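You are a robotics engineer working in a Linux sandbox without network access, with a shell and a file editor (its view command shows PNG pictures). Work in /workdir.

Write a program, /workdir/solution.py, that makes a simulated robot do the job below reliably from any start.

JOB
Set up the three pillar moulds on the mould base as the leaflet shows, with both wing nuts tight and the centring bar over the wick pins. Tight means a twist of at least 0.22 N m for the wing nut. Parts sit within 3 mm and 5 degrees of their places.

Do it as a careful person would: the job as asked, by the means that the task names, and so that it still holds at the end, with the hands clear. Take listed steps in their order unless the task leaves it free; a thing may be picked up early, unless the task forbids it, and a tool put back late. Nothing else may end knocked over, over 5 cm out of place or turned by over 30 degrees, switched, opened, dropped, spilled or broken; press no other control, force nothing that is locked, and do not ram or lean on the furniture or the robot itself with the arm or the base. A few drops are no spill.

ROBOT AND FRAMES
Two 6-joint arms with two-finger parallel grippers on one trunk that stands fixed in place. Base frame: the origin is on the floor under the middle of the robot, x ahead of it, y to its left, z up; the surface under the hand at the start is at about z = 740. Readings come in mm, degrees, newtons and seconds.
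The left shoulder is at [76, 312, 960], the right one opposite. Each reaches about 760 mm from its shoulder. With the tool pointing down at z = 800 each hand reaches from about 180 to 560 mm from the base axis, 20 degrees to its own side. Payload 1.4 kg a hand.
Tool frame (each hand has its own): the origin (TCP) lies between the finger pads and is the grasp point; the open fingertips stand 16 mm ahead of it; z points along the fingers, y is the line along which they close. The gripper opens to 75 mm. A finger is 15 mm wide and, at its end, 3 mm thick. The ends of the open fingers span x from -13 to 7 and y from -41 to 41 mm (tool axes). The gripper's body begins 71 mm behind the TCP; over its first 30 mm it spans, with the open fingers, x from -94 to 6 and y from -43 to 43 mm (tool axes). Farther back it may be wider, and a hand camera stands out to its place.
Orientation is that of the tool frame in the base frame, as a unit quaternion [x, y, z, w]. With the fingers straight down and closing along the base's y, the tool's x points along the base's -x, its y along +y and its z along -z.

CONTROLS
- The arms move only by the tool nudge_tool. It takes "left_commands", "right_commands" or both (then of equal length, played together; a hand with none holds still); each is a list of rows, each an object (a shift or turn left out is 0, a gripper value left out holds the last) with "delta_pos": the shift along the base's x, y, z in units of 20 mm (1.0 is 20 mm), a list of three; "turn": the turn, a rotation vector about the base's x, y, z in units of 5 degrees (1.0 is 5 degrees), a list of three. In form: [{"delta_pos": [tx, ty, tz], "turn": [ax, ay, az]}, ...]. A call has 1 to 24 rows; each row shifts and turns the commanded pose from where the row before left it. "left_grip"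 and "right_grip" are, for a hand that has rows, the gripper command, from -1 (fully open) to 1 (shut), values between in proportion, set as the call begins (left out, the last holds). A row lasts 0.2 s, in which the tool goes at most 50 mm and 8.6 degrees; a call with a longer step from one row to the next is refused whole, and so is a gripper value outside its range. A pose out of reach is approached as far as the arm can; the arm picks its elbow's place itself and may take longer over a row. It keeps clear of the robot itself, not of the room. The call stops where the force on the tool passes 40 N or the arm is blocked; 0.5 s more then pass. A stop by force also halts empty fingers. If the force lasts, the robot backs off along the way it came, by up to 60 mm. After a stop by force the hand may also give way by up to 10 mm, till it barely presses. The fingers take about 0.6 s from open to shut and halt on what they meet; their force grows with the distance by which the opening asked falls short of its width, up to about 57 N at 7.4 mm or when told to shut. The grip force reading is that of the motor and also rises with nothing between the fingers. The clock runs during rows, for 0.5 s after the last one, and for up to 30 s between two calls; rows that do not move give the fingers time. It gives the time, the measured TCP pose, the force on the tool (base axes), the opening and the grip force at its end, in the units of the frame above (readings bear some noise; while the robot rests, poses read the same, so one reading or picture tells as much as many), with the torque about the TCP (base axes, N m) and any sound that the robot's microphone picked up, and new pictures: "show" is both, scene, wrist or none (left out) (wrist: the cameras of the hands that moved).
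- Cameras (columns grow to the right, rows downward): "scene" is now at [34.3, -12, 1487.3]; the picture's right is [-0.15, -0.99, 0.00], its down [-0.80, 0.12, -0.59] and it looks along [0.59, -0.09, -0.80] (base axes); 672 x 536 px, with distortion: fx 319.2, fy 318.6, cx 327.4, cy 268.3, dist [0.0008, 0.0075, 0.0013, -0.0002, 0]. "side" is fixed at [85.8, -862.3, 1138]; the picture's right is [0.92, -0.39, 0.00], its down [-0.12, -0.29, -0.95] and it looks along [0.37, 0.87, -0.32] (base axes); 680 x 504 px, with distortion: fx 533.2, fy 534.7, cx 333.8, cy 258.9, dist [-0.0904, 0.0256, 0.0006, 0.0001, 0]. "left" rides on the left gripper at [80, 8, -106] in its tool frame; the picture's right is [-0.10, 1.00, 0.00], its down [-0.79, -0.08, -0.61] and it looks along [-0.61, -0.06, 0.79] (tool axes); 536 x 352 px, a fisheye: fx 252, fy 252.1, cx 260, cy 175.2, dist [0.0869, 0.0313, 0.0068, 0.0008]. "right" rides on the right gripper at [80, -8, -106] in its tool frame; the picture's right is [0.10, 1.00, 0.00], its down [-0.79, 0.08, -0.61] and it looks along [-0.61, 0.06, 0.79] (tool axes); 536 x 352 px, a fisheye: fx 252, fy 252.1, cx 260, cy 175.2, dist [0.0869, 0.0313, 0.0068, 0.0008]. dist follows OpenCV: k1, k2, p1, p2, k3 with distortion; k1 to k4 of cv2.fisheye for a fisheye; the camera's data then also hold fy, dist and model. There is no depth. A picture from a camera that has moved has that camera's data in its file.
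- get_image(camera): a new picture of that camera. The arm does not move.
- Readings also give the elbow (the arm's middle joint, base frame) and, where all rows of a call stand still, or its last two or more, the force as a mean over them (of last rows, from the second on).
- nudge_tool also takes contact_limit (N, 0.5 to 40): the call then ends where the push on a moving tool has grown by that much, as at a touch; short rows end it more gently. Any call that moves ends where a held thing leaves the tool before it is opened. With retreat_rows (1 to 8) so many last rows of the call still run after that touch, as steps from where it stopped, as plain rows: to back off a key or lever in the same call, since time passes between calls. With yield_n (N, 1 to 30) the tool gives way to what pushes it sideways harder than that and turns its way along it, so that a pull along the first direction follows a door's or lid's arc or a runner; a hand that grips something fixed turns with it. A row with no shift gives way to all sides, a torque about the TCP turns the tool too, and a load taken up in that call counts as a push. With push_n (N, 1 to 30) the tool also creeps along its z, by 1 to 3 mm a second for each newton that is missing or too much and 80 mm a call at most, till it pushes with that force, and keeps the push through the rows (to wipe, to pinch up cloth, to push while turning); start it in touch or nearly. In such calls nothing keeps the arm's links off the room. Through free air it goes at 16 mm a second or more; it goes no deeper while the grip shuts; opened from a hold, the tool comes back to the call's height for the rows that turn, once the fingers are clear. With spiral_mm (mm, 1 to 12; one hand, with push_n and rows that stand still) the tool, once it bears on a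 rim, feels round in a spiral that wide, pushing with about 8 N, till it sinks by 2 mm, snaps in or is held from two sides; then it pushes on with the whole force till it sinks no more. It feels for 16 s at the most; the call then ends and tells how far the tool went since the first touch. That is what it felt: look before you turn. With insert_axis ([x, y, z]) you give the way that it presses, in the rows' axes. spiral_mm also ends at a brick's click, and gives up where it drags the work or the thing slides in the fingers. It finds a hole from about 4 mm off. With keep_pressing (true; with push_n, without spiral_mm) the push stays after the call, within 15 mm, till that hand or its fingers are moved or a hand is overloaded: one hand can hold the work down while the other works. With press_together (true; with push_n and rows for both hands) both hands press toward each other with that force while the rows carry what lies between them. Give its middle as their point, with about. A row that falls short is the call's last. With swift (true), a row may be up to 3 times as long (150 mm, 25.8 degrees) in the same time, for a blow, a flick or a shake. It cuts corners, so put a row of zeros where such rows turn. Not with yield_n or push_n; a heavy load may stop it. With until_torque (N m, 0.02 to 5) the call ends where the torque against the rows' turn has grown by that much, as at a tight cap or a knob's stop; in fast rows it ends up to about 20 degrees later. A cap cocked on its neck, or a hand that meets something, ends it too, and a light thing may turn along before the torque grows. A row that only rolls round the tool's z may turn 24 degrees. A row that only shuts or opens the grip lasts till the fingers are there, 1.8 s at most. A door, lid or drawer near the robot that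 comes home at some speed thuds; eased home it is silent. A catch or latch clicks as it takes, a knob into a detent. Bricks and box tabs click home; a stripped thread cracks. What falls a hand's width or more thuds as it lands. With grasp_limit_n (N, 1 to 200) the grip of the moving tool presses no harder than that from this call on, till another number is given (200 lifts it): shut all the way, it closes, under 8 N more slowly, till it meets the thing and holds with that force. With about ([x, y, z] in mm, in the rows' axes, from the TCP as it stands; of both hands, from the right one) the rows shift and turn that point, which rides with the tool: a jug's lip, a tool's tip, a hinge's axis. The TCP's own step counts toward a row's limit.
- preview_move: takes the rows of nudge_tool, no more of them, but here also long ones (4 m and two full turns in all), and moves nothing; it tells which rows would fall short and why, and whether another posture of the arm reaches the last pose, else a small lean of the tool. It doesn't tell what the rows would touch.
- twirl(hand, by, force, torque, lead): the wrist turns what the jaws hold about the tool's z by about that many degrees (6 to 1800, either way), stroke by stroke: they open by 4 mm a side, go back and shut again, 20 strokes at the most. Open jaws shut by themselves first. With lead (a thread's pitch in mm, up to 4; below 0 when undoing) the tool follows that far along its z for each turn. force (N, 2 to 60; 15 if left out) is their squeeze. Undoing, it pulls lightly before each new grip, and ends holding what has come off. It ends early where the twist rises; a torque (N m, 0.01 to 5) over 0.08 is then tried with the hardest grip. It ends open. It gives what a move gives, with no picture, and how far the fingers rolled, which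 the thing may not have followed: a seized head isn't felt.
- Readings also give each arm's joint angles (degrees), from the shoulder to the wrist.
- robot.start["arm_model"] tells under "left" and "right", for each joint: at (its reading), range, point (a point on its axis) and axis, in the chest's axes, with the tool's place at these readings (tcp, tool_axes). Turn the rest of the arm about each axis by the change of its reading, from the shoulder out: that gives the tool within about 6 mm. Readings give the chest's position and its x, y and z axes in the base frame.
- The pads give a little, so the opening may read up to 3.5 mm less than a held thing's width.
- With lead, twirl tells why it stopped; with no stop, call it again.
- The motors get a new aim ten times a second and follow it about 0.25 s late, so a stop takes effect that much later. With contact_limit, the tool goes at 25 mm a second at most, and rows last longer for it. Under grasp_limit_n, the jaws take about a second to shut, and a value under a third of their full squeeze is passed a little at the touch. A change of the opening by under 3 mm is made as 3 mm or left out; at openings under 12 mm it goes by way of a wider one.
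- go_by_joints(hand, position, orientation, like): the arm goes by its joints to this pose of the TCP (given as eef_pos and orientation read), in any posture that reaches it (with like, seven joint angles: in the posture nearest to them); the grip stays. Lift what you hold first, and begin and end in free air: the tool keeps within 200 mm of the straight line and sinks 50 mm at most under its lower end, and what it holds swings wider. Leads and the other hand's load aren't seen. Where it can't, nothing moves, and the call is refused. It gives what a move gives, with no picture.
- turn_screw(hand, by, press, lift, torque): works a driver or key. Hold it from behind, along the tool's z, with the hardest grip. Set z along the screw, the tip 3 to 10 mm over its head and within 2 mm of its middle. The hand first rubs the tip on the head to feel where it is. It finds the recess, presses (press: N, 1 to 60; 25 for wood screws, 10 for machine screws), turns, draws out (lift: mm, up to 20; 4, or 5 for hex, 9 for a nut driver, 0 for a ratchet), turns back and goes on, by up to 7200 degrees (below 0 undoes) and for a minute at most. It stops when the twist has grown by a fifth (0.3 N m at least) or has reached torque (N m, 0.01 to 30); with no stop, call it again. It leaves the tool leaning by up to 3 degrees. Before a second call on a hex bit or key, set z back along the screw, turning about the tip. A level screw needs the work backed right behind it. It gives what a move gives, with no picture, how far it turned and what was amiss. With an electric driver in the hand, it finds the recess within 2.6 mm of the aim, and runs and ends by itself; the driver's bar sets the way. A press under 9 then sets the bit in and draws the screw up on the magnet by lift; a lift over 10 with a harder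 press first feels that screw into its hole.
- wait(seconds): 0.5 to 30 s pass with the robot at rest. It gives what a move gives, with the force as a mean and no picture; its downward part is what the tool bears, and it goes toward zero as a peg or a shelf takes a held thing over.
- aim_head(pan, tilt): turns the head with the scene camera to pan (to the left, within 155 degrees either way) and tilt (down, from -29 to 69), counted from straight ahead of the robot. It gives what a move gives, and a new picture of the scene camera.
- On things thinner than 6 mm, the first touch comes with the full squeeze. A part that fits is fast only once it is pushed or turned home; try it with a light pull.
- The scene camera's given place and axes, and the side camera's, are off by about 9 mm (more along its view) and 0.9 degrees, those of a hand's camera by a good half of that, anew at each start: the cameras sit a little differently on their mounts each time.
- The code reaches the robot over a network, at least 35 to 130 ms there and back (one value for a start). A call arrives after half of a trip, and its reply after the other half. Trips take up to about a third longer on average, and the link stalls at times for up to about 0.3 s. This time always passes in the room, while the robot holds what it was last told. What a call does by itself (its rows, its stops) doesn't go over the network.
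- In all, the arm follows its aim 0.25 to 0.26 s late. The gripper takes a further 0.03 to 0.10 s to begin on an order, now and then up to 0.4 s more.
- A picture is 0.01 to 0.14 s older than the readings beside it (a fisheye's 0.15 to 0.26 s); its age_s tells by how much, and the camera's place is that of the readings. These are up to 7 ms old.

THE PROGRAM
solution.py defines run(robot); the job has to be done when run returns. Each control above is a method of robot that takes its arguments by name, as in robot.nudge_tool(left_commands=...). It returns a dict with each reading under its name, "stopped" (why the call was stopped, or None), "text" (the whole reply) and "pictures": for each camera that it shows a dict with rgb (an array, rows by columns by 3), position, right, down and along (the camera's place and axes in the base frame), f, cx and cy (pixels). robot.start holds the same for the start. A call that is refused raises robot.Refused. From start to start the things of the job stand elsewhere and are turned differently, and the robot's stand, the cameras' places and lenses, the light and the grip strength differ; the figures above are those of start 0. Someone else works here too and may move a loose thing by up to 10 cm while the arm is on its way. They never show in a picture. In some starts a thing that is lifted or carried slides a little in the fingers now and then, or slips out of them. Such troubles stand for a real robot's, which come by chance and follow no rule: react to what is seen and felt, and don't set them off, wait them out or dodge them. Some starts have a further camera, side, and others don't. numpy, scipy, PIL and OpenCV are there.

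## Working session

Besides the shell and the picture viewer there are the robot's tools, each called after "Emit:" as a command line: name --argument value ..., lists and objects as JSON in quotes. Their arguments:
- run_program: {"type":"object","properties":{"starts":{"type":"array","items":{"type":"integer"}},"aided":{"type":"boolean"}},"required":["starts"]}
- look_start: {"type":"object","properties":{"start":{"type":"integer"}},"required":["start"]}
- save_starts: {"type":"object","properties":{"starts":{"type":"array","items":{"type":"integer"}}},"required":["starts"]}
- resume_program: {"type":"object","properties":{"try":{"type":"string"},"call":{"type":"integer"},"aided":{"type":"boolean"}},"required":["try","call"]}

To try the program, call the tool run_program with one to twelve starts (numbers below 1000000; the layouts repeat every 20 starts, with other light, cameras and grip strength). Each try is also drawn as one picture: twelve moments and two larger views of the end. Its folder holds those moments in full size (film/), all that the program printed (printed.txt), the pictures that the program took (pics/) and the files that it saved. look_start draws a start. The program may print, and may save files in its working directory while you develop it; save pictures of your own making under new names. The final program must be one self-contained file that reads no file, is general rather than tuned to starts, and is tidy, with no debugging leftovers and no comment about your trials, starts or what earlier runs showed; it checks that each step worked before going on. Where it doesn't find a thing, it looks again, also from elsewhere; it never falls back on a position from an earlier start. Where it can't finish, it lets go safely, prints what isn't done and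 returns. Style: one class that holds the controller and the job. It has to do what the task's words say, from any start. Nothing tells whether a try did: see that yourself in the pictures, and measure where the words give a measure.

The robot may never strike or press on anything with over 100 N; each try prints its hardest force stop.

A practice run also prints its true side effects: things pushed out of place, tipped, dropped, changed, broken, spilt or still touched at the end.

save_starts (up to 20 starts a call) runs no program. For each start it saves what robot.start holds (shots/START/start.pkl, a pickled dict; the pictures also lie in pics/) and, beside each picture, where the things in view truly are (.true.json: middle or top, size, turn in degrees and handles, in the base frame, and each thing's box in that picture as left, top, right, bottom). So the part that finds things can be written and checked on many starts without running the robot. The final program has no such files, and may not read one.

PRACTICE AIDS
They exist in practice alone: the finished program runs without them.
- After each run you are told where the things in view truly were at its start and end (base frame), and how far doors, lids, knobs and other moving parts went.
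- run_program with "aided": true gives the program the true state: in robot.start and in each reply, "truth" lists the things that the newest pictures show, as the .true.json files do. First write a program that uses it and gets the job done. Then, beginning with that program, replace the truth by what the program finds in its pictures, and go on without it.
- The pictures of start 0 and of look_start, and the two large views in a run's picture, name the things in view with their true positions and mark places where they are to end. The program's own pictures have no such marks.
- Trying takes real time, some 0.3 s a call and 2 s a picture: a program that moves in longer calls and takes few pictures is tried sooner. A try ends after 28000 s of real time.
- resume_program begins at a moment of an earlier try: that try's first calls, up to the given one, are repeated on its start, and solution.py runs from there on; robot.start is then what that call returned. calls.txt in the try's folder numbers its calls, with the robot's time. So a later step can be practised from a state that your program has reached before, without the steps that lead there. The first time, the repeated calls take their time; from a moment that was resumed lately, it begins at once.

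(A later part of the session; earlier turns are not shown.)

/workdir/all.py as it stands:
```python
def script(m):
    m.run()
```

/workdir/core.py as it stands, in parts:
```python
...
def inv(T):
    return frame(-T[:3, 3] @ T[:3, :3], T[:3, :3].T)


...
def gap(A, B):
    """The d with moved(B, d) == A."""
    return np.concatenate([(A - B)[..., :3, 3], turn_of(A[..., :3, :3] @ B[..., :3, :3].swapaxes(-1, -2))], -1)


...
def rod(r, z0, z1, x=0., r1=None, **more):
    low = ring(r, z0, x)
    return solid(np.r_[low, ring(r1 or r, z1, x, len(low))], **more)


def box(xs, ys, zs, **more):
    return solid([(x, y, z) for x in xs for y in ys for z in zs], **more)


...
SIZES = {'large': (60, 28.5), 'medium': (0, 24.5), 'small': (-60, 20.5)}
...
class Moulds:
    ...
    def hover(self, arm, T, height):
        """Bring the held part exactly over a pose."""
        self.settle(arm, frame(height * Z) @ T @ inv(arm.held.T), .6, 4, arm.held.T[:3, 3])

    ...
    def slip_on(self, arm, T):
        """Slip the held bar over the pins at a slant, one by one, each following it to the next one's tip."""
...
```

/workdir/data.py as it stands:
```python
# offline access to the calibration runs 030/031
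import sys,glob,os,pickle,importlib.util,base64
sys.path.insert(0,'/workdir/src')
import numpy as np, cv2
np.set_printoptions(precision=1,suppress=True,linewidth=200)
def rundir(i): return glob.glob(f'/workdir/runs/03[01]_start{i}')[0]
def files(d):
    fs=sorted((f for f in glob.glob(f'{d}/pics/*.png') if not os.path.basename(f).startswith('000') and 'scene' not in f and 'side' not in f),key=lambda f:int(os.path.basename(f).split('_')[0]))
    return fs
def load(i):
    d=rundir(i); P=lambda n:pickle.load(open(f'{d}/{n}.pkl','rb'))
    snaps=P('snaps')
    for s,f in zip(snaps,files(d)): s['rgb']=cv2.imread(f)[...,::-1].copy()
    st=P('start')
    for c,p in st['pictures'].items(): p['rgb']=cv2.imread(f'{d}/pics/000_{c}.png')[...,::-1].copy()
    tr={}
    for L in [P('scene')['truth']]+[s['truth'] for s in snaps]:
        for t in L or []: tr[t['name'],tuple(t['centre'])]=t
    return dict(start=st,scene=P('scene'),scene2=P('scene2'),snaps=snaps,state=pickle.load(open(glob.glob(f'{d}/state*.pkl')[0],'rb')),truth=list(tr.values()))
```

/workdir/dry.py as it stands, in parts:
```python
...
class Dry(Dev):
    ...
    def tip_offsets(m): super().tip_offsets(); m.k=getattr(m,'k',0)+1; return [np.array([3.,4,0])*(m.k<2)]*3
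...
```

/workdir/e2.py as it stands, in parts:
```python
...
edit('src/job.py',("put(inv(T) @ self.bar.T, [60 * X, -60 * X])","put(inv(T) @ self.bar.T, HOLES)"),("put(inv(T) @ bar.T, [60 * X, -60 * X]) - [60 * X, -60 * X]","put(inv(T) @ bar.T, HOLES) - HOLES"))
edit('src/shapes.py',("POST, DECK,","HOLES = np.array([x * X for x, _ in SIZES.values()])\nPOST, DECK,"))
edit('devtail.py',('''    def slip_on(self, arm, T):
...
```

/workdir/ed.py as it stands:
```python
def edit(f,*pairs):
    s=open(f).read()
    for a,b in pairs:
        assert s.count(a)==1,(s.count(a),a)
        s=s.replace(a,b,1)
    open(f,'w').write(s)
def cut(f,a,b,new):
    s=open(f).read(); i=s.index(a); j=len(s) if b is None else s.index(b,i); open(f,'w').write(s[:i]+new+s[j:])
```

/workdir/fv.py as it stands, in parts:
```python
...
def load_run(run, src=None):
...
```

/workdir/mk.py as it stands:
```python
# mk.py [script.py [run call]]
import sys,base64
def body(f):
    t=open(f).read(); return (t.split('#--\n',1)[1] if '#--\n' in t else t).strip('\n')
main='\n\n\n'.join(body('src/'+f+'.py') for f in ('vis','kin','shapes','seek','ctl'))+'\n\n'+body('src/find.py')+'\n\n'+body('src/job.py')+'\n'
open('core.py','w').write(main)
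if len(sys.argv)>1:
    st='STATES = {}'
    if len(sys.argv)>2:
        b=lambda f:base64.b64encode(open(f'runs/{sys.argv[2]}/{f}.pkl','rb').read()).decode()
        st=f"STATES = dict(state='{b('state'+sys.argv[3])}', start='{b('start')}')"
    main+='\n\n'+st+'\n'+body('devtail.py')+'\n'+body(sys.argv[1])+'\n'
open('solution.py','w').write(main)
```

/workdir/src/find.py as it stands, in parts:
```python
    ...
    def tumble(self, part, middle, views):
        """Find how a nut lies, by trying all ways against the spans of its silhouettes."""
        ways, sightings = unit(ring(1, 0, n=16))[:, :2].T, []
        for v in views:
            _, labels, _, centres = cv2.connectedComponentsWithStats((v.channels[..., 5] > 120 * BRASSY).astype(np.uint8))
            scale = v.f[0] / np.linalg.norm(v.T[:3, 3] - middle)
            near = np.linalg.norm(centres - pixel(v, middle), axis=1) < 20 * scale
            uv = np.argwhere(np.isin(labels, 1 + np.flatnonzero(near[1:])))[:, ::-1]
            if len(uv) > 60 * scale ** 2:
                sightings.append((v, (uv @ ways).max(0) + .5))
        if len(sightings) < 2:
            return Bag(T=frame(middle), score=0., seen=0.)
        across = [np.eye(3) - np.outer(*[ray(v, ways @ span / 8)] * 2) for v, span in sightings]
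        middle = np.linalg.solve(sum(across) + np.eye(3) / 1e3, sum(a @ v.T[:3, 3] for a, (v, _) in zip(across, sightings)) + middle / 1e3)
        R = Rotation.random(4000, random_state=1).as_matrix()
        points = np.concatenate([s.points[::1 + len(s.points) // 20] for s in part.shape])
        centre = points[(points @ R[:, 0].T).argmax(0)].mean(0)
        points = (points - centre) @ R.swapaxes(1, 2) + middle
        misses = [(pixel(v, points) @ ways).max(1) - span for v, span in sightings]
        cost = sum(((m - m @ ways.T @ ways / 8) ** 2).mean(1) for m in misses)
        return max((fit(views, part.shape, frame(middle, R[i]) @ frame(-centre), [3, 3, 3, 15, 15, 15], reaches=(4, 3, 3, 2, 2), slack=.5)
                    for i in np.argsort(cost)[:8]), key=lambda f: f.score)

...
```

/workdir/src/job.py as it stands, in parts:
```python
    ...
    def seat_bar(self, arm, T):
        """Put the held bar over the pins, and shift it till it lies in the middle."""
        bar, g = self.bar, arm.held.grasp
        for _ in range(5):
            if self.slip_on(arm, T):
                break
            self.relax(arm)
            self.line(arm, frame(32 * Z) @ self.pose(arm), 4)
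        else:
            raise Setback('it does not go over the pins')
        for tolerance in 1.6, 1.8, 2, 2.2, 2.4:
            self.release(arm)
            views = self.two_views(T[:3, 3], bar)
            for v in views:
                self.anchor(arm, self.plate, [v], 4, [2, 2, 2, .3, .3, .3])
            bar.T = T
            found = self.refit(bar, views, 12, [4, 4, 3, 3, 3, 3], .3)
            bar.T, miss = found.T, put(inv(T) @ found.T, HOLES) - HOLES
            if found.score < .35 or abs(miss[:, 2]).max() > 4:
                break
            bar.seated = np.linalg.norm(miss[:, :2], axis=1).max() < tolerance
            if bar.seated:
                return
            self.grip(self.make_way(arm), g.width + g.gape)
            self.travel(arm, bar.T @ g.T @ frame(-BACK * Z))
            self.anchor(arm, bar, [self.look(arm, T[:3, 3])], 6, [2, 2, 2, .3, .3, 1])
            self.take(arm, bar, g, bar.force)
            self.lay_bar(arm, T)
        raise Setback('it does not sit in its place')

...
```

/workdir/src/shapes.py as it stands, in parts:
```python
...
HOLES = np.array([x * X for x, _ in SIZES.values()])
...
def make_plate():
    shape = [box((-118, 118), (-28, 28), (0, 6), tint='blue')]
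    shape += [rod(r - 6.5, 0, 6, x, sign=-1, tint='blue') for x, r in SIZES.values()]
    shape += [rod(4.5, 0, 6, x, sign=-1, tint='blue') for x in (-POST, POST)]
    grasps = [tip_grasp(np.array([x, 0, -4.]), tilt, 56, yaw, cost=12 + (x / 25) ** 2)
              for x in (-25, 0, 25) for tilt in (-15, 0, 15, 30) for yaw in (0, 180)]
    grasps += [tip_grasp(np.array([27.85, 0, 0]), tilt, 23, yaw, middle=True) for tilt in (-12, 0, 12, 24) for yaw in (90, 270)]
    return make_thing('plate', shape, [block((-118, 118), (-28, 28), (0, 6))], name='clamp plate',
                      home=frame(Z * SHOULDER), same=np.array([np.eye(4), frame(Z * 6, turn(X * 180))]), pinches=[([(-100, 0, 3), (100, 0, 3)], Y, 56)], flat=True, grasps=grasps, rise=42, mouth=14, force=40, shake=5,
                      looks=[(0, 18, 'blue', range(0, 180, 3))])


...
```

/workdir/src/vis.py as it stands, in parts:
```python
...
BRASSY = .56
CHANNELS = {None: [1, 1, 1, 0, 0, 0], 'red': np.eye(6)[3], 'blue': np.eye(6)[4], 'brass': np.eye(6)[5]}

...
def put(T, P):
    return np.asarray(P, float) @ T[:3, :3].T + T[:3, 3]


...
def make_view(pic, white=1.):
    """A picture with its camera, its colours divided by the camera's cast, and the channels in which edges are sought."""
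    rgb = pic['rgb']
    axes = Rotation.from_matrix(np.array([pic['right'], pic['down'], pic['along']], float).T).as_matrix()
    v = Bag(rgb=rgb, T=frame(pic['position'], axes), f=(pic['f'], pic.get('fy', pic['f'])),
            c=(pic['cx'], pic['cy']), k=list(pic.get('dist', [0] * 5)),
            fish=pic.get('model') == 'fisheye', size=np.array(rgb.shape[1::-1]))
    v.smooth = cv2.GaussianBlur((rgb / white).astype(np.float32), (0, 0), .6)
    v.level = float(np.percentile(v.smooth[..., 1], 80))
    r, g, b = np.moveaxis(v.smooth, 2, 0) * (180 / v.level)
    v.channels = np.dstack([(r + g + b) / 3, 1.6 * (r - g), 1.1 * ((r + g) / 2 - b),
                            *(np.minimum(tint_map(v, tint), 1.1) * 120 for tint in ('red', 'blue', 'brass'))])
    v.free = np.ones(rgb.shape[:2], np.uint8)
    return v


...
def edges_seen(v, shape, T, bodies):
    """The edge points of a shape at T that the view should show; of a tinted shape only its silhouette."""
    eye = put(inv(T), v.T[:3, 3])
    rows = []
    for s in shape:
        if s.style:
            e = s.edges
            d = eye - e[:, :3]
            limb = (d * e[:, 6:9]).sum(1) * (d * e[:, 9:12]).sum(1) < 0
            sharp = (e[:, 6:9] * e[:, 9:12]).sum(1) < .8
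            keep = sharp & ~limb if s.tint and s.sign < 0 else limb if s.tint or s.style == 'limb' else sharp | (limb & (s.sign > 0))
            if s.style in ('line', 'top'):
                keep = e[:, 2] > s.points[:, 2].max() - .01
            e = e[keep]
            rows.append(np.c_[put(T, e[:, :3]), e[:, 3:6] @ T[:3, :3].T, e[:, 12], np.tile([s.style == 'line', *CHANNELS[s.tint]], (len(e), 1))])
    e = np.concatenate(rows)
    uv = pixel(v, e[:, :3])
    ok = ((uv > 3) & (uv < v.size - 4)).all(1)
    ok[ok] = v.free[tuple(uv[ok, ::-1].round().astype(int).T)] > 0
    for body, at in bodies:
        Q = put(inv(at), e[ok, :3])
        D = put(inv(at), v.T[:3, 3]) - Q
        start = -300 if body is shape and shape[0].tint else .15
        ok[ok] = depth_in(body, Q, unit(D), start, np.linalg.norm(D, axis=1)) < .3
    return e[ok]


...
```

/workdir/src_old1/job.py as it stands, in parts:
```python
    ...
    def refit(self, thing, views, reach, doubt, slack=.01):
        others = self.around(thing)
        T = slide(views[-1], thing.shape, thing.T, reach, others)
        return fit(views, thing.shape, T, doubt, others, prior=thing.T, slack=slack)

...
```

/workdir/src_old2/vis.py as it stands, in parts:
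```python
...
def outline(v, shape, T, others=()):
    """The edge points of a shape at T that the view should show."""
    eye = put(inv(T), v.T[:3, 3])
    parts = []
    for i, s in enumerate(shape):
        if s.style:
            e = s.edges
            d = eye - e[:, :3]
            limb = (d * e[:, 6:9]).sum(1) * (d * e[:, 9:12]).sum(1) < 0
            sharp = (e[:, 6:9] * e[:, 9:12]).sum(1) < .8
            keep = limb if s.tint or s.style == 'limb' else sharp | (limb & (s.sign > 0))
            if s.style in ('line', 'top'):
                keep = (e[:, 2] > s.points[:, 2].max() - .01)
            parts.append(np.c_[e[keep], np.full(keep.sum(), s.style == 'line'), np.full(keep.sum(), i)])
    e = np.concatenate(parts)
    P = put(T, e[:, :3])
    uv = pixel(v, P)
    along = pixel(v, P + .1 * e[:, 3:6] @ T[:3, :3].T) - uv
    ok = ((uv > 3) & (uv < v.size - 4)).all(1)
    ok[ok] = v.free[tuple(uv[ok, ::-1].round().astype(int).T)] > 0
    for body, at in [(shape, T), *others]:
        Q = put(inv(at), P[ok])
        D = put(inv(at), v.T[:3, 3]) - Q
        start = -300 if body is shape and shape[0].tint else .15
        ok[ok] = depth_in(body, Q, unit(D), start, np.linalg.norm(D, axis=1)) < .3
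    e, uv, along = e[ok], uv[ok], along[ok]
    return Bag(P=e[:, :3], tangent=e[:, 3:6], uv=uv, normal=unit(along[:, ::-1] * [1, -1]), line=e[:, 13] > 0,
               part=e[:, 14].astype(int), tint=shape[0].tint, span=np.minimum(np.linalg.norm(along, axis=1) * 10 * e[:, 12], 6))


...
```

```bash
cd /workdir && cat > t3.py <<'E'
import sys; from fv import *
np.set_printoptions(precision=1,suppress=True,linewidth=200)
for run in sys.argv[1:]:
    S,m,F,view=load_run(run); print(run)
    sh=lambda n:next(t.shape for t in m.things if t.name==n)
    new=[S.box((-118,118),(-28,28),(0,6))]+[S.rod(r-6.5,0,6,x,sign=-1) for x,r in S.SIZES.values()]+[S.rod(4.5,0,6,x,sign=-1) for x in (-106,106)]
    last=None
    for i,f in enumerate(F):
        if f['name']=='clamp plate' and f['score']>.3:
            key=[v[0] for v in f['views']]
            if key==last and len(key)<3: continue
            last=key; V=[]
            for j,(n,side,T) in enumerate(f['views']):
                v=view(n,side,T)
                if f['free']: v.free=np.unpackbits(f['free'][j]).reshape(v.free.shape)
                V.append(v)
            ot=[(sh(k),at) for k,at in f['others'] if k!='?']
            a=S._fit(V,m.plate.shape,f['T1'],f['doubt'],ot,**f['k']); b=S._fit(V,new,f['T1'],f['doubt'],ot,**f['k'])
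            print(' ',i,key[:2],len(key),'old %.2f %d new %.2f %d'%(a.score,a.seen,b.score,b.seen),gap(inv(a.T)@b.T,np.eye(4)))
E
python t3.py 032_start13 032_start4 032_start8 2>&1 | cut -c1-130 | head -70
```

```text
032_start13
  392 [70, 72] 10 old 0.76 2949 new 0.76 4560 [-0.3  0.3  0.6 -0.9 -0.4 -0. ]
  393 [70, 72] 10 old 0.63 2920 new 0.60 4510 [ 0.3 -0.3  1.   2.9  0.4  0.1]
  394 [70, 72] 10 old 0.42 2920 new 0.44 4439 [-0.3 -0.  -0.3 -4.4 -0.2  0.1]
  395 [70, 72] 10 old 0.40 2899 new 0.43 4425 [ 0.  -0.1 -0.1  4.2 -0.   0.1]
  396 [70, 72] 10 old 0.36 2502 new 0.34 3658 [-0.1  0.8 -0.3 -4.9  0.  -0. ]
  397 [70, 72] 10 old 0.36 2529 new 0.33 3789 [ 0.7 -0.7  0.8  4.7  0.3 -0. ]
  398 [70, 72] 10 old 0.36 2530 new 0.33 3767 [ 0.4  0.6  1.5 -5.6 -1.4  0. ]
  399 [70, 72] 10 old 0.36 2526 new 0.33 3831 [-0.4 -0.5  1.   5.1  1.1  0.1]
  403 [70, 72] 10 old 0.36 2756 new 0.32 4338 [-0.2  1.7 -2.4  1.8  0.9 -0.3]
  585 [128, 130] 2 old 0.82 129 new 0.49 288 [ -0.7   0.1  -1.  -11.9   1.8  -2.2]
  655 [173, 175] 10 old 0.74 3226 new 0.76 4743 [-0.2  0.1  0.2  0.3 -0.1  0. ]
  679 [195, 197] 2 old 0.71 106 new 0.69 175 [-0.3 -0.1  0.   0.1 -0.6  0.6]
  717 [229, 231] 2 old 0.73 81 new 0.67 143 [ 0.7 -0.1  1.3 -0.1  0.3  0.6]
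  828 [358, 360] 2 old 0.69 289 new 0.54 489 [ 5.   2.5 -1.  -8.1  1.1 -3. ]
  948 [514, 516] 2 old 0.91 46 new 0.48 105 [-0.5  0.2  0.2 -9.8 -0.8 -0.9]
  1002 [576, 578] 2 old 0.71 1708 new 0.78 2470 [-0.7  0.   0.4 -1.  -0.3  0.2]
  1012 [581] 1 old 0.74 1004 new 0.80 1601 [-0.5  0.4  0.8 -0.7 -0.4  0.4]
  1016 [591] 1 old 0.65 1090 new 0.75 1750 [-0.1  1.3  0.7 -1.4 -0.  -0.2]
  1021 [596] 1 old 0.55 1063 new 0.76 1716 [ 0.   0.7  0.7 -0.9  0.  -0.2]
  1028 [610] 1 old 0.72 980 new 0.77 1553 [ 0.8  0.7  0.5 -1.6  0.4 -0.6]
032_start4
  392 [70, 72] 10 old 0.76 3497 new 0.73 5534 [-1.3  0.8  1.5 -3.1 -0.2  0.1]
  393 [70, 72] 10 old 0.65 3545 new 0.60 5623 [ 1.2 -0.9  1.4  3.8  0.3  0.1]
  394 [70, 72] 10 old 0.46 3858 new 0.41 5954 [-0.8  0.6  0.8 -4.4  0.1  0. ]
  395 [70, 72] 10 old 0.43 3874 new 0.40 5994 [ 1.6 -0.6  0.8  4.8 -0.2  0. ]
  397 [70, 72] 10 old 0.38 2719 new 0.34 4223 [ 0.2 -0.  -1.   7.2  0.   0.1]
  399 [70, 72] 10 old 0.32 3704 new 0.32 5619 [ 0.7  0.1 -1.6  6.6  0.8  0.1]
  400 [70, 72] 10 old 0.38 3229 new 0.34 5011 [  0.2  -1.1   1.3 -14.1   1.   -0.3]
  401 [70, 72] 10 old 0.38 3280 new 0.34 5023 [-1.2  1.1  0.5 12.  -0.8 -0.3]
  402 [70, 72] 10 old 0.31 3908 new 0.32 5989 [-1.   0.2  1.4  3.3 -0.1  0.3]
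  403 [70, 72] 10 old 0.30 3946 new 0.32 6047 [ 1.2 -0.2  1.7 -4.   0.1  0.2]
  545 [92, 94] 2 old 0.82 150 new 0.53 309 [-1.8  0.2  1.  -4.7  0.   1. ]
  585 [132, 134] 2 old 0.80 323 new 0.70 634 [-1.6  0.7  0.5 -1.4 -0.5  2. ]
  624 [169, 171] 2 old 0.96 30 new 0.82 54 [-1.9 -0.3  0.3 -0.9 -0.6  1. ]
  647 [188, 190] 2 old 0.90 43 new 0.74 84 [-2.5 -0.9  1.8 10.   1.3  4.1]
  670 [207, 209] 2 old 0.70 312 new 0.57 583 [-0.6 -0.1  0.5 -2.1 -0.2 -0.1]
  693 [226, 228] 2 old 0.67 301 new 0.57 578 [-0.6  0.2  0.4 -1.6 -0.4  0.7]
  731 [268, 270] 2 old 0.71 147 new 0.62 273 [-0.8  0.5 -0.4  0.4 -0.7  0.7]
  806 [348, 350] 2 old 0.80 236 new 0.65 389 [-1.3 -0.1  0.6 -1.7 -0.2 -0.1]
  842 [390, 392] 2 old 0.90 48 new 0.67 84 [-1.4  0.4 -0.2 -2.  -0.4  1.9]
  939 [490, 492] 2 old 0.59 450 new 0.46 743 [ 1.2  2.  -0.7 -7.6 -1.7  3.9]
  971 [528, 530] 2 old 0.72 1857 new 0.82 2937 [-0.5  0.4  0.8  0.3  0.   0.1]
  981 [534] 1 old 0.75 1141 new 0.81 1832 [-0.4  0.3  0.6 -0.5 -0.4  0.3]
  985 [547] 1 old 0.65 1160 new 0.74 1856 [-0.1  0.7  0.4 -1.1  0.  -0.2]
  990 [552] 1 old 0.54 1139 new 0.75 1832 [-0.3  0.1  0.5 -0.3 -0.1  0.4]
  997 [565] 1 old 0.70 1068 new 0.76 1692 [ 0.7  0.5  0.5 -1.3  0.4 -0.5]
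032_start8
  393 [71, 73] 10 old 0.76 2910 new 0.80 4530 [-0.7  0.3  0.6 -5.7 -0.3  0.1]
  394 [71, 73] 10 old 0.64 2936 new 0.64 4582 [ 0.8 -0.4  0.6  6.4  0.4  0.1]
  395 [71, 73] 10 old 0.43 3209 new 0.42 4995 [-1.1  0.3  0.7 -5.2  0.7 -0.1]
  396 [71, 73] 10 old 0.41 3263 new 0.42 5073 [ 1.1 -0.2  0.2  6.6 -0.6 -0. ]
  398 [71, 73] 10 old 0.35 2423 new 0.38 3762 [ 0.7 -0.1  0.7  6.5  0.4  0. ]
  400 [71, 73] 10 old 0.32 3197 new 0.34 4715 [ 0.3  0.4 -1.6  6.8  0.9  0.1]
  401 [71, 73] 10 old 0.35 2735 new 0.40 4302 [  0.7  -0.9   0.5 -11.9  -0.   -0.1]
  402 [71, 73] 10 old 0.36 2778 new 0.41 4384 [ 0.7  0.6  2.5 14.5  0.5 -0. ]
  554 [93, 95] 2 old 0.83 166 new 0.62 300 [-0.6 -0.2  0.8 -2.3 -0.1  1.4]
  671 [210, 212] 2 old 0.91 24 new 0.67 46 [-1.2  0.3  0.  -2.4  0.4 -0.3]
  702 [214, 216] 10 old 0.76 3581 new 0.74 5441 [-0.7  0.1  1.  -2.5  0.1  0. ]
  720 [236, 238] 2 old 0.78 260 new 0.66 443 [-2.3 -0.8  0.1 -1.8 -0.3  1.3]
  795 [325, 327] 2 old 0.86 164 new 0.60 338 [-0.6  0.   0.6 -4.5  0.   0.3]
  831 [370, 372] 2 old 0.74 257 new 0.63 431 [ 0.6 -0.4  1.1 -0.8 -0.3  1.3]
  906 [450, 452] 2 old 0.30 93 new 0.25 154 [ 1.   0.3  0.2 -1.2 -0.   0.3]
  938 [491, 493] 2 old 0.69 1859 new 0.78 2762 [-0.4  0.2  0.7 -0.9 -0.2  0.1]
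  948 [496] 1 old 0.74 1066 new 0.79 1708 [-0.3  0.3  0.7 -0.7 -0.3  0.2]
  952 [510] 1 old 0.58 1199 new 0.75 1895 [ 0.2 -0.3 -0.3 -1.4  0.3 -0.3]
  957 [515] 1 old 0.55 1181 new 0.80 1879 [-0.  -0.5 -0.2 -1.1  0.3 -0.5]
  964 [526] 1 old 0.67 1097 new 0.76 1702 [-0.3 -0.9 -0.8 -2.   0.4 -0.4]
```

```bash
cd /workdir && cat > e4.py <<'E'
from ed import *
edit('src/vis.py',
("CHANNELS = {None: [1, 1, 1, 0, 0, 0], 'red': np.eye(6)[3], 'blue': np.eye(6)[4], 'brass': np.eye(6)[5]}","CHANNELS = {None: [1, 1, 1, 0, 0], 'red': [0, 0, 0, 1, 0], 'brass': [0, 0, 0, 0, 1]}"),
("for tint in ('red', 'blue', 'brass'))])","for tint in ('red', 'brass'))])"),
("keep = sharp & ~limb if s.tint and s.sign < 0 else limb if s.tint","keep = limb if s.tint"))
edit('src/find.py',("v.channels[..., 5]","v.channels[..., 4]"))
edit('src/shapes.py',("(0, 6), tint='blue')]","(0, 6))]"),("0, 6, x, sign=-1, tint='blue') for x, r","0, 6, x, sign=-1) for x, r"),("0, 6, x, sign=-1, tint='blue') for x in","0, 6, x, sign=-1) for x in"))
cut('src/job.py',"            found = self.refit(bar, views, 12, [4, 4, 3, 3, 3, 3], .3)","            if bar.seated:","""            found, flat = (self.refit(bar, views, 12, [4, 4, loose, loose, loose, 3], .3) for loose in (3, .2))
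            if flat.score < max(.4, found.score - .1):
                bar.T = found.T
                break
            bar.T = flat.T
            bar.seated = np.linalg.norm(put(inv(T) @ bar.T, HOLES) - HOLES, axis=1).max() < tolerance
""")
E
python e4.py && grep -n "channels" src/*.py | cut -c1-170 && python mk.py all.py && python -c "import solution" && timeout 500 python dry.py 0 2>&1 | tail -5
```

```text
src/ctl.py:311:        offset, weight = match(v, Bag(uv=uv, normal=normal, line=np.zeros(len(P), bool), channels=np.array([CHANNELS[None]])), reach)
src/find.py:34:            _, labels, _, centres = cv2.connectedComponentsWithStats((v.channels[..., 4] > 120 * BRASSY).astype(np.uint8))
src/seek.py:26:        total = total + np.dstack([sample(tint_map(v, tint).clip(0, 1), uv), grain(sample(v.channels[..., :3], uv))]) * weight[..., None]
src/vis.py:141:    """A picture with its camera, its colours divided by the camera's cast, and the channels in which edges are sought."""
src/vis.py:150:    v.channels = np.dstack([(r + g + b) / 3, 1.6 * (r - g), 1.1 * ((r + g) / 2 - b),
src/vis.py:249:    return Bag(P=put(inv(T), e[:, :3]), uv=uv, normal=unit(along[:, ::-1] * [1, -1]), line=e[:, 7] > 0, channels=e[:, 8:],
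src/vis.py:258:    I = sample(v.channels, uv).mean(2) * o.channels[:, None]
src/vis.py:333:                v.grain = cv2.GaussianBlur(grain(v.channels[..., :3]) * v.free[..., None], (0, 0), 1.2)
                    ~~~~~~~~~~~~~~~~^^^^^^^^^^^^^^^^
  File "/workdir/solution.py", line 1054, in level_under
    for mark in self.landmarks + [self.plate] * self.plate.seated:
                                 ~~~~~~~~~~~~~^~~~~~~~~~~~~~~~~~~
TypeError: can't multiply sequence by non-int of type 'numpy.bool'
```

```bash
cd /workdir && sed -i 's/\[self.plate\] \* self.plate.seated:/[self.plate] * bool(self.plate.seated):/' src/find.py && python mk.py all.py && timeout 550 python dry.py 0 2>&1 | tail -5 | cut -c1-300; cat dry.py | head -60
```

```text
centring bar: it does not go over the pins
centring bar: it does not go over the pins
Cannot go on: the centring bar could not be set up
Not done: centring bar not in place
0 74 2104 3219 0 sel:l2.9 sem:r2.1 ses:l3.7 pil:l7.2 pim:l8.3 pis:l9.7 tul:l2.5 tum:l9.0 tus:l11.0* tus:r2.1 plc:r4.7 nuw:r11.6* nuw:r2.7 nuw:r15.0* nuw:r10.3* nuw:r1.3 bac:r3.6 bac:r3.6 bac:r3.6 bac:r3.6 bac:r3.6 bac:r3.6 bac:r3.6 bac:r3.6 bac:r3.6 bac:r3.6 bac:r3.6 bac:r3.6
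from data import *
import solution as S, time
from solution import *
class Fake:
    class Refused(Exception): pass
    def __init__(s,D):
        s.start=D['start']; s.now=dict(s.start); s.a={h:make_arm(s.start,h) for h in('left','right')}; s.T={h:reading(s.start,h) for h in s.a}; s.n=0; s.width=0; s.limit=0
    def nudge_tool(s,**k):
        s.now=dict(s.now,stopped=None,text='',time=s.now['time']+.5); s.n+=1
        for h in s.a:
            rows=k.get(h+'_commands',[]); assert len(rows)<=24; s.now['time']+=.2*len(rows)
            for r in rows:
                d=np.r_[np.array(r.get('delta_pos',[0,0,0]))*20,np.array(r.get('turn',[0,0,0]))*5]
                assert np.linalg.norm(d[:3])<50 and np.linalg.norm(d[3:])<8.6,d
                s.T[h]=moved(s.T[h],d); q=inverse(s.a[h],s.T[h]); s.limit=min(s.limit,room(s.a[h],q))
                s.now[h+'_joint angles']=list(np.insert(q,2,0))
            s.now[h+'_eef_pos']=s.T[h][:3,3]; s.now[h+'_orientation']=Rotation.from_matrix(s.T[h][:3,:3]).as_quat(); s.now[h+'_ft_torque']=[0,0,1]
            if h+'_grip' in k:
                assert -1<=k[h+'_grip']<=1
                o=(1-k[h+'_grip'])*37.5; s.now[h+'_opening']=o if o>0 else s.width
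        if 'until_torque' in k: s.now['stopped']='torque'
        return s.now
    def wait(s,**k): return s.now
    def get_image(s,camera): return dict(s.now,pictures=s.start['pictures'],truth=[])
S._fit=lambda views,shape,T,*a,**k:Bag(T=k.get('prior',T),score=.9,seen=999); S.slide=lambda v,s,T,*a,**k:T
def nut_pose(p,t):
    T=frame(R=turn(Z*t['yaw'])@turn(X*t['tilt'])); return frame(t['centre']-middle_of(p,T))@T
class Dry(Dev):
    def get_ready(m):
        D=m.D; g=lambda n:[t for t in D['truth'] if t['name']==n]
        for t,s in zip(m.landmarks,D['state']['things']): t.T=s[0]
        off=np.r_[m.base.T[:2,3]-g('mould base')[0]['centre'][:2],0]
        m.rack_pins(); m.shelf.T=m.boards[0].T; L=g('mould leaflet')[0]
        m.furniture[0].T=frame([*L['centre'][:2],740]+off,turn(Z*wrap(L['yaw'],90)))@frame(-96.5*X); m.furniture[1].T=frame(m.boards[1].T[:3,3]+[230,-215,0])
        for p in m.seals+m.tubes+[m.plate,m.bar]:
            t=[t for t in D['truth'] if t['name'].replace('mould ','')==p.name][0]; p.T=frame(off)@truth_pose(t,np.ptp(corners(p)[:,2]))
        for p,t in zip(m.nuts,g('wing nut')): p.T=frame(off)@nut_pose(p,t)
        m.changed=False
        for a in m.arms: m.park(a)
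    def take(m,arm,part,g,f): m.robot.r.width=g.width; super().take(arm,part,g,f)
    def tumble(m,part,*a): return Bag(T=part.T,score=.9)
    def laid(m,p,T): return (super().laid(p,T)[0] if p.kind=='nut' and 10<tilt_of(T)<45 else T),True
    def press(m,arm,T,*a): m.hover(arm,T,0)
    def thread(m,arm,T): super().thread(arm,T); return True
    def tip_offsets(m): super().tip_offsets(); m.k=getattr(m,'k',0)+1; return [np.array([3.,4,0])*(m.k<2)]*3
    def mark(m,l): pass
    def set_down(m,arm,T): p=arm.held.part; super().set_down(arm,T); p.T=T
os.makedirs('tmp/fake',exist_ok=True); os.chdir('tmp/fake')
for i in map(int,sys.argv[1:]):
    LOG.clear(); D=load(i); f=Fake(D); m=Dry(f); m.D=D; t=time.time(); m.run()
    print(i,round(time.time()-t),f.n,round(f.now['time']),round(f.limit),' '.join((lambda w:w[-1][:2]+w[0][0]+':'+l.split('cost ')[0].split()[-1][0]+l.split('cost ')[1].split()[0]+('' if 'True' in l else 'R' if 'rough' in l else '*'))(l[8:].split(' left')[0].split(' right')[0].split()) for l in LOG if l.startswith('>> PLAN')),flush=True)
    open(f'log{i}.txt','w').write('\n'.join(LOG))
```

```bash
cd /workdir && python - <<'E'
from ed import *
edit('dry.py',("    def tip_offsets(m): super().tip_offsets(); m.k=getattr(m,'k',0)+1; return [np.array([3.,4,0])*(m.k<2)]*3\n","    def slip_on(m,arm,T): super().slip_on(arm,T); m.hover(arm,T,0); return True\n"))
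E
python mk.py all.py
```

```text
(no output)
```

Emit:
run_program --starts '[3,5,7,9,10,12,16]' --aided true

```text
start 3: the program ran to its end; ended at 3222 s after 1821 calls; force stops 2, the hardest at 154 N; side effects: none; picture: runs/036_start3/film.png
truly, at the start (base frame, mm): mould base middle [484.0, -177.0, 798.0], turned 148.0 degrees; small seal middle [423.0, 101.0, 755.0], turned -7.0 degrees; wick pin middle [607.0, 179.0, 814.0], turned -86.0 degrees; small mould tube middle [481.0, 79.0, 789.0], turned -6.0 degrees; medium seal middle [478.0, 5.0, 755.0], turned -159.0 degrees; wick pin middle [612.0, 109.0, 814.0], turned -86.0 degrees; medium mould tube middle [553.0, 270.0, 761.0], turned -3.0 degrees; large seal middle [387.0, 195.0, 755.0], turned -50.0 degrees; wick pin middle [616.0, 40.0, 814.0], turned -86.0 degrees; large mould tube middle [571.0, 123.0, 789.0], turned 7.0 degrees; clamp plate middle [510.0, -471.0, 761.0], turned 0.0 degrees; centring bar middle [516.0, -635.0, 746.0], turned 30.0 degrees; wing nut middle [396.0, -319.0, 746.0], turned -158.0 degrees; wing nut middle [456.0, -396.0, 755.0], turned 33.0 degrees; black bag middle [240.0, 716.0, 949.0], its own corners [[108.0, 520.0, 948.0], [371.0, 520.0, 951.0], [371.0, 920.0, 948.0], [108.0, 920.0, 948.0]], 100% lying open; candle pack middle [-40.0, 610.0, 989.0], turned 1.0 degrees
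truly, at the end (base frame, mm): mould base middle [484.0, -178.0, 798.0], turned 148.0 degrees; small seal middle [535.0, -209.0, 766.0], turned -33.0 degrees; wick pin middle [534.0, -207.0, 808.0], turned -137.0 degrees; small mould tube middle [535.0, -208.0, 803.0], turned -2.0 degrees; medium seal middle [485.0, -178.0, 765.0], turned -171.0 degrees; wick pin middle [485.0, -175.0, 808.0], turned -78.0 degrees; medium mould tube middle [484.0, -178.0, 803.0], turned -115.0 degrees; large seal middle [433.0, -147.0, 765.0], turned -37.0 degrees; wick pin middle [433.0, -147.0, 808.0], turned 150.0 degrees; large mould tube middle [432.0, -147.0, 803.0], turned -38.0 degrees; clamp plate middle [484.0, -178.0, 846.0], turned 149.0 degrees; centring bar middle [410.0, -441.0, 755.0], turned -97.0 degrees; wing nut middle [394.0, -122.0, 859.0], turned 138.0 degrees; wing nut middle [574.0, -234.0, 859.0], turned 62.0 degrees; candle pack middle [-40.0, 609.0, 973.0], turned -1.0 degrees; candle pack middle [-40.0, 610.0, 989.0], turned 1.0 degrees
large tube: it slipped out of the fingers
medium tube: things are not where they were
medium tube: it slipped out of the fingers
clamp plate: it slipped out of the fingers
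clamp plate: stopped in row 15 (right hand): the force on the tool passed its limit at 154 N (the readings are from after the stop); the commanded pose is now the measured one
clamp plate: stopped in row 5 (right hand): the force on the tool passed its limit at 59 N (the readings are from after the stop); the commanded pose is now the measured one
centring bar: things are not where they were
centring bar: no grasp is in reach
centring bar: no grasp is in reach
centring bar: no grasp is in reach
centring bar: no grasp is in reach
centring bar: no grasp is in reach
centring bar: no grasp is in reach
centring bar: no grasp is in reach
centring bar: no grasp is in reach
centring bar: no grasp is in reach
centring bar: no grasp is in reach
Cannot go on: the centring bar could not be set up
Not done: centring bar not in place
calls 1821 real 3878

start 5: the program ran to its end; ended at 2238 s after 1323 calls; force stops 0; side effects: none; picture: runs/036_start5/film.png
truly, at the start (base frame, mm): mould base middle [396.0, -34.0, 798.0], turned 171.0 degrees; small seal middle [269.0, 131.0, 752.0], turned -115.0 degrees; wick pin middle [507.0, 269.0, 814.0], turned -91.0 degrees; small mould tube middle [582.0, 165.0, 777.0], turned 180.0 degrees; medium seal middle [407.0, 88.0, 754.0], turned -89.0 degrees; wick pin middle [506.0, 199.0, 814.0], turned -91.0 degrees; medium mould tube middle [462.0, 263.0, 789.0], turned 99.0 degrees; large seal middle [353.0, 329.0, 752.0], turned -178.0 degrees; wick pin middle [503.0, 129.0, 814.0], turned -91.0 degrees; large mould tube middle [290.0, 210.0, 789.0], turned 174.0 degrees; clamp plate middle [410.0, -371.0, 761.0], turned 0.0 degrees; centring bar middle [419.0, -509.0, 751.0], turned -107.0 degrees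; wing nut middle [393.0, -303.0, 755.0], turned -48.0 degrees; wing nut middle [558.0, -260.0, 750.0], turned -87.0 degrees; black bag middle [140.0, 816.0, 949.0], its own corners [[8.0, 620.0, 948.0], [271.0, 620.0, 951.0], [271.0, 1020.0, 948.0], [8.0, 1020.0, 948.0]], 100% lying open; clamp board middle [410.0, -345.0, 749.0], turned -90.0 degrees
truly, at the end (base frame, mm): mould base middle [396.0, -34.0, 798.0], turned 170.0 degrees; small seal middle [455.0, -44.0, 766.0], turned -138.0 degrees; wick pin middle [455.0, -45.0, 808.0], turned -136.0 degrees; small mould tube middle [455.0, -44.0, 803.0], turned 81.0 degrees; medium seal middle [395.0, -35.0, 765.0], turned -74.0 degrees; wick pin middle [396.0, -35.0, 808.0], turned -111.0 degrees; medium mould tube middle [395.0, -34.0, 803.0], turned 55.0 degrees; large seal middle [336.0, -25.0, 765.0], turned 72.0 degrees; wick pin middle [337.0, -25.0, 808.0], turned -60.0 degrees; large mould tube middle [336.0, -24.0, 803.0], turned -126.0 degrees; clamp plate middle [396.0, -34.0, 846.0], turned 171.0 degrees; centring bar middle [396.0, -35.0, 855.0], turned -9.0 degrees; wing nut middle [500.0, -52.0, 859.0], turned 82.0 degrees; wing nut middle [291.0, -17.0, 859.0], turned -23.0 degrees; seal board middle [414.0, 202.0, 755.0], turned -91.0 degrees; clamp board middle [410.0, -345.0, 749.0], turned -90.0 degrees
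clamp plate: it slipped out of the fingers
The moulds are set up.
calls 1323 real 2927

start 7: the program ran to its end; ended at 1901 s after 1114 calls; force stops 0; side effects: none; picture: runs/036_start7/film.png
truly, at the start (base frame, mm): mould base middle [376.0, -114.0, 798.0], turned -149.0 degrees; small seal middle [497.0, 216.0, 753.0], turned -98.0 degrees; wick pin middle [451.0, 224.0, 814.0], turned -90.0 degrees; small mould tube middle [279.0, -17.0, 757.0], turned -180.0 degrees; medium seal middle [498.0, 91.0, 753.0], turned -96.0 degrees; wick pin middle [451.0, 154.0, 814.0], turned -90.0 degrees; medium mould tube middle [376.0, 334.0, 761.0], turned 176.0 degrees; large seal middle [281.0, 152.0, 755.0], turned 91.0 degrees; wick pin middle [451.0, 85.0, 814.0], turned -90.0 degrees; large mould tube middle [367.0, 195.0, 789.0], turned 89.0 degrees; clamp plate middle [360.0, -421.0, 761.0], turned 0.0 degrees; centring bar middle [404.0, -539.0, 752.0], turned 94.0 degrees; wing nut middle [287.0, -341.0, 755.0], turned -5.0 degrees; wing nut middle [406.0, -290.0, 755.0], turned 45.0 degrees; black bag middle [90.0, 766.0, 949.0], its own corners [[-42.0, 570.0, 948.0], [221.0, 570.0, 951.0], [221.0, 970.0, 948.0], [-42.0, 970.0, 948.0]], 100% lying open; clamp board middle [360.0, -395.0, 749.0], turned -90.0 degrees
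truly, at the end (base frame, mm): mould base middle [376.0, -114.0, 798.0], turned -149.0 degrees; small seal middle [427.0, -82.0, 765.0], turned -142.0 degrees; wick pin middle [427.0, -84.0, 808.0], turned -164.0 degrees; small mould tube middle [426.0, -82.0, 803.0], turned -29.0 degrees; medium seal middle [376.0, -114.0, 766.0], turned -164.0 degrees; wick pin middle [377.0, -114.0, 808.0], turned -91.0 degrees; medium mould tube middle [376.0, -113.0, 803.0], turned -52.0 degrees; large seal middle [325.0, -145.0, 765.0], turned 7.0 degrees; wick pin middle [324.0, -145.0, 808.0], turned -110.0 degrees; large mould tube middle [324.0, -145.0, 803.0], turned 93.0 degrees; clamp plate middle [376.0, -114.0, 846.0], turned -149.0 degrees; centring bar middle [404.0, -541.0, 752.0], turned 94.0 degrees; wing nut middle [288.0, -342.0, 755.0], turned -6.0 degrees; wing nut middle [396.0, -325.0, 759.0], turned 149.0 degrees; clamp board middle [360.0, -397.0, 749.0], turned -90.0 degrees; seal board middle [359.0, 155.0, 755.0], turned -90.0 degrees
large wick pin: things are not where they were
Cannot go on: the wing nut could not be set up
Not done: wing nut not in place, wing nut not in place, centring bar not in place, wing nut not tight, wing nut not tight
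calls 1114 real 1973

start 9: the program ran to its end; ended at 1569 s after 943 calls; force stops 0; side effects: none; picture: runs/036_start9/film.png
truly, at the start (base frame, mm): mould base middle [441.0, -280.0, 798.0], turned -178.0 degrees; small seal middle [323.0, 9.0, 753.0], turned 71.0 degrees; wick pin middle [552.0, 124.0, 814.0], turned -90.0 degrees; small mould tube middle [578.0, 214.0, 757.0], turned -7.0 degrees; medium seal middle [355.0, -60.0, 754.0], turned -3.0 degrees; wick pin middle [552.0, 54.0, 814.0], turned -90.0 degrees; medium mould tube middle [483.0, 161.0, 789.0], turned 13.0 degrees; large seal middle [367.0, 164.0, 755.0], turned -47.0 degrees; wick pin middle [551.0, -15.0, 814.0], turned -90.0 degrees; large mould tube middle [459.0, 57.0, 789.0], turned 24.0 degrees; clamp plate middle [460.0, -521.0, 761.0], turned 0.0 degrees; centring bar middle [420.0, -662.0, 756.0], turned 105.0 degrees; wing nut middle [319.0, -454.0, 748.0], turned -63.0 degrees; wing nut middle [367.0, -390.0, 754.0], turned 105.0 degrees; black bag middle [190.0, 665.0, 949.0], its own corners [[58.0, 470.0, 948.0], [322.0, 470.0, 951.0], [322.0, 870.0, 948.0], [58.0, 870.0, 948.0]], 100% lying open; clamp board middle [460.0, -495.0, 749.0], turned -90.0 degrees
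truly, at the end (base frame, mm): mould base middle [441.0, -280.0, 798.0], turned -178.0 degrees; small seal middle [501.0, -278.0, 766.0], turned -52.0 degrees; wick pin middle [502.0, -276.0, 808.0], turned -69.0 degrees; small mould tube middle [501.0, -278.0, 803.0], turned -117.0 degrees; medium seal middle [441.0, -280.0, 765.0], turned -14.0 degrees; wick pin middle [442.0, -280.0, 808.0], turned -42.0 degrees; medium mould tube middle [440.0, -280.0, 803.0], turned -13.0 degrees; large seal middle [381.0, -281.0, 765.0], turned -149.0 degrees; wick pin middle [380.0, -282.0, 808.0], turned -104.0 degrees; large mould tube middle [380.0, -282.0, 803.0], turned 7.0 degrees; clamp plate middle [440.0, -280.0, 846.0], turned -178.0 degrees; centring bar middle [427.0, -665.0, 756.0], turned 100.0 degrees; wing nut middle [547.0, -277.0, 865.0], turned 112.0 degrees; wing nut middle [377.0, -392.0, 754.0], turned 106.0 degrees; black bag middle [190.0, 665.0, 949.0], its own corners [[58.0, 470.0, 948.0], [322.0, 470.0, 951.0], [322.0, 870.0, 948.0], [58.0, 870.0, 948.0]], 100% lying open; clamp board middle [471.0, -497.0, 749.0], turned -90.0 degrees
medium seal: the fingers did not close on it
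wing nut: no grasp is in reach
wing nut: no grasp is in reach
wing nut: no grasp is in reach
wing nut: no grasp is in reach
wing nut: no grasp is in reach
wing nut: no grasp is in reach
wing nut: no grasp is in reach
wing nut: no grasp is in reach
wing nut: no grasp is in reach
wing nut: no grasp is in reach
wing nut: no grasp is in reach
wing nut: no grasp is in reach
Cannot go on: the wing nut could not be set up
Not done: wing nut not in place, centring bar not in place, wing nut not tight, wing nut not tight
calls 943 real 1554

start 10: the program ran to its end; ended at 2766 s after 1589 calls; force stops 0; side effects: none; picture: runs/036_start10/film.png
truly, at the start (base frame, mm): mould base middle [478.0, -157.0, 798.0], turned -70.0 degrees; small seal middle [447.0, 160.0, 755.0], turned 77.0 degrees; wick pin middle [601.0, 174.0, 814.0], turned -90.0 degrees; small mould tube middle [480.0, 94.0, 789.0], turned -143.0 degrees; medium seal middle [366.0, 184.0, 752.0], turned -101.0 degrees; wick pin middle [601.0, 104.0, 814.0], turned -90.0 degrees; medium mould tube middle [466.0, 272.0, 761.0], turned -177.0 degrees; large seal middle [368.0, 105.0, 753.0], turned -13.0 degrees; wick pin middle [601.0, 35.0, 814.0], turned -90.0 degrees; large mould tube middle [698.0, 77.0, 765.0], turned 87.0 degrees; clamp plate middle [510.0, -471.0, 761.0], turned 0.0 degrees; centring bar middle [448.0, -604.0, 746.0], turned 153.0 degrees; wing nut middle [493.0, -350.0, 755.0], turned -150.0 degrees; wing nut middle [614.0, -534.0, 755.0], turned -110.0 degrees; black bag middle [240.0, 716.0, 949.0], its own corners [[108.0, 520.0, 948.0], [371.0, 520.0, 951.0], [371.0, 920.0, 948.0], [108.0, 920.0, 948.0]], 100% lying open; candle pack middle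 [-40.0, 610.0, 989.0], turned 1.0 degrees
truly, at the end (base frame, mm): mould base middle [478.0, -157.0, 798.0], turned -70.0 degrees; small seal middle [458.0, -101.0, 765.0], turned 108.0 degrees; wick pin middle [458.0, -101.0, 808.0], turned -141.0 degrees; small mould tube middle [457.0, -100.0, 803.0], turned -161.0 degrees; medium seal middle [478.0, -157.0, 765.0], turned -81.0 degrees; wick pin middle [478.0, -158.0, 808.0], turned -114.0 degrees; medium mould tube middle [478.0, -157.0, 803.0], turned 38.0 degrees; large seal middle [498.0, -214.0, 765.0], turned -6.0 degrees; wick pin middle [498.0, -214.0, 809.0], turned -115.0 degrees; large mould tube middle [498.0, -214.0, 803.0], turned 110.0 degrees; clamp plate middle [477.0, -157.0, 846.0], turned -71.0 degrees; centring bar middle [478.0, -158.0, 855.0], turned -70.0 degrees; wing nut middle [442.0, -57.0, 859.0], turned 147.0 degrees; wing nut middle [513.0, -257.0, 859.0], turned 116.0 degrees; candle pack middle [-40.0, 609.0, 973.0], turned -1.0 degrees; candle pack middle [-40.0, 610.0, 989.0], turned 1.0 degrees
small seal: it is not where it was
small seal: things are not where they were
large wick pin: things are not where they were
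medium tube: it slipped out of the fingers
clamp plate: it does not sit in its place
centring bar: it slipped out of the fingers
The moulds are set up.
calls 1589 real 3567

start 12: the program ran to its end; ended at 2391 s after 1407 calls; force stops 0; side effects: none; picture: runs/036_start12/film.png
truly, at the start (base frame, mm): mould base middle [482.0, -173.0, 798.0], turned 16.0 degrees; small seal middle [448.0, 230.0, 752.0], turned 133.0 degrees; wick pin middle [557.0, 169.0, 814.0], turned -93.0 degrees; small mould tube middle [414.0, 108.0, 789.0], turned 171.0 degrees; medium seal middle [331.0, 67.0, 755.0], turned 146.0 degrees; wick pin middle [553.0, 99.0, 814.0], turned -93.0 degrees; medium mould tube middle [665.0, 138.0, 761.0], turned 103.0 degrees; large seal middle [364.0, 193.0, 755.0], turned 38.0 degrees; wick pin middle [548.0, 30.0, 814.0], turned -93.0 degrees; large mould tube middle [474.0, 103.0, 789.0], turned -93.0 degrees; clamp plate middle [460.0, -471.0, 761.0], turned 0.0 degrees; centring bar middle [420.0, -614.0, 746.0], turned -161.0 degrees; wing nut middle [372.0, -347.0, 755.0], turned -79.0 degrees; wing nut middle [604.0, -365.0, 746.0], turned -78.0 degrees; black bag middle [190.0, 716.0, 949.0], its own corners [[58.0, 520.0, 948.0], [321.0, 520.0, 951.0], [321.0, 920.0, 948.0], [58.0, 920.0, 948.0]], 100% lying open; candle pack middle [-90.0, 610.0, 989.0], turned 1.0 degrees
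truly, at the end (base frame, mm): mould base middle [482.0, -173.0, 798.0], turned 16.0 degrees; small seal middle [425.0, -190.0, 765.0], turned 23.0 degrees; wick pin middle [425.0, -190.0, 808.0], turned -127.0 degrees; small mould tube middle [425.0, -190.0, 803.0], turned 173.0 degrees; medium seal middle [482.0, -173.0, 765.0], turned 121.0 degrees; wick pin middle [482.0, -174.0, 808.0], turned -112.0 degrees; medium mould tube middle [482.0, -173.0, 803.0], turned -68.0 degrees; large seal middle [540.0, -157.0, 765.0], turned 27.0 degrees; wick pin middle [540.0, -157.0, 808.0], turned -81.0 degrees; large mould tube middle [541.0, -156.0, 803.0], turned -86.0 degrees; clamp plate middle [483.0, -173.0, 846.0], turned 16.0 degrees; centring bar middle [483.0, -174.0, 855.0], turned -164.0 degrees; wing nut middle [380.0, -202.0, 859.0], turned -41.0 degrees; wing nut middle [584.0, -145.0, 859.0], turned 52.0 degrees; candle pack middle [-90.0, 609.0, 973.0], turned -1.0 degrees; candle pack middle [-90.0, 610.0, 989.0], turned 1.0 degrees
large tube: things are not where they were
wing nut: it does not sit in its place
The moulds are set up.
calls 1407 real 2973

start 16: the program ran to its end; ended at 1034 s after 582 calls; force stops 0; side effects: none; picture: runs/036_start16/film.png
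truly, at the start (base frame, mm): mould base middle [351.0, -32.0, 798.0], turned 103.0 degrees; small seal middle [276.0, 212.0, 754.0], turned 89.0 degrees; wick pin middle [501.0, 324.0, 814.0], turned -90.0 degrees; small mould tube middle [458.0, 410.0, 757.0], turned -177.0 degrees; medium seal middle [276.0, 147.0, 754.0], turned -78.0 degrees; wick pin middle [501.0, 254.0, 814.0], turned -90.0 degrees; medium mould tube middle [407.0, 193.0, 789.0], turned -15.0 degrees; large seal middle [305.0, 370.0, 754.0], turned 118.0 degrees; wick pin middle [501.0, 185.0, 814.0], turned -90.0 degrees; large mould tube middle [605.0, 313.0, 765.0], turned 85.0 degrees; clamp plate middle [410.0, -321.0, 761.0], turned 0.0 degrees; centring bar middle [346.0, -445.0, 746.0], turned 25.0 degrees; wing nut middle [491.0, -243.0, 755.0], turned 65.0 degrees; wing nut middle [483.0, -175.0, 750.0], turned -131.0 degrees; seal board middle [410.0, 255.0, 755.0], turned -90.0 degrees; clamp board middle [410.0, -295.0, 749.0], turned -90.0 degrees
truly, at the end (base frame, mm): mould base middle [351.0, -32.0, 798.0], turned 103.0 degrees; small seal middle [276.0, 212.0, 754.0], turned 88.0 degrees; wick pin middle [501.0, 324.0, 814.0], turned -90.0 degrees; small mould tube middle [458.0, 410.0, 757.0], turned -177.0 degrees; medium seal middle [352.0, -31.0, 767.0], turned -108.0 degrees; wick pin middle [501.0, 254.0, 814.0], turned -90.0 degrees; medium mould tube middle [407.0, 193.0, 789.0], turned -15.0 degrees; large seal middle [339.0, 25.0, 767.0], turned 37.0 degrees; wick pin middle [500.0, 185.0, 814.0], turned -90.0 degrees; large mould tube middle [605.0, 313.0, 765.0], turned 85.0 degrees; clamp plate middle [410.0, -321.0, 761.0], turned 0.0 degrees;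 centring bar middle [346.0, -445.0, 746.0], turned 25.0 degrees; wing nut middle [491.0, -243.0, 755.0], turned 65.0 degrees; wing nut middle [483.0, -175.0, 750.0], turned -131.0 degrees; seal board middle [410.0, 255.0, 755.0], turned -90.0 degrees; clamp board middle [410.0, -295.0, 749.0], turned -90.0 degrees
small seal: the fingers did not close on it
small seal: the fingers did not close on it
small seal: things are not where they were
small seal: the fingers did not close on it
small seal: things are not where they were
small seal: the fingers did not close on it
small seal: the fingers did not close on it
small seal: the fingers did not close on it
small seal: the fingers did not close on it
small seal: the fingers did not close on it
small seal: the fingers did not close on it
small seal: the fingers did not close on it
Cannot go on: the small seal could not be set up
Not done: small seal not in place, large wick pin not in place, medium wick pin not in place, small wick pin not in place, large tube not in place, medium tube not in place, small tube not in place, clamp plate not in place, wing nut not in place, wing nut not in place, centring bar not in place, wing nut not tight, wing nut not tight
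calls 582 real 918
```

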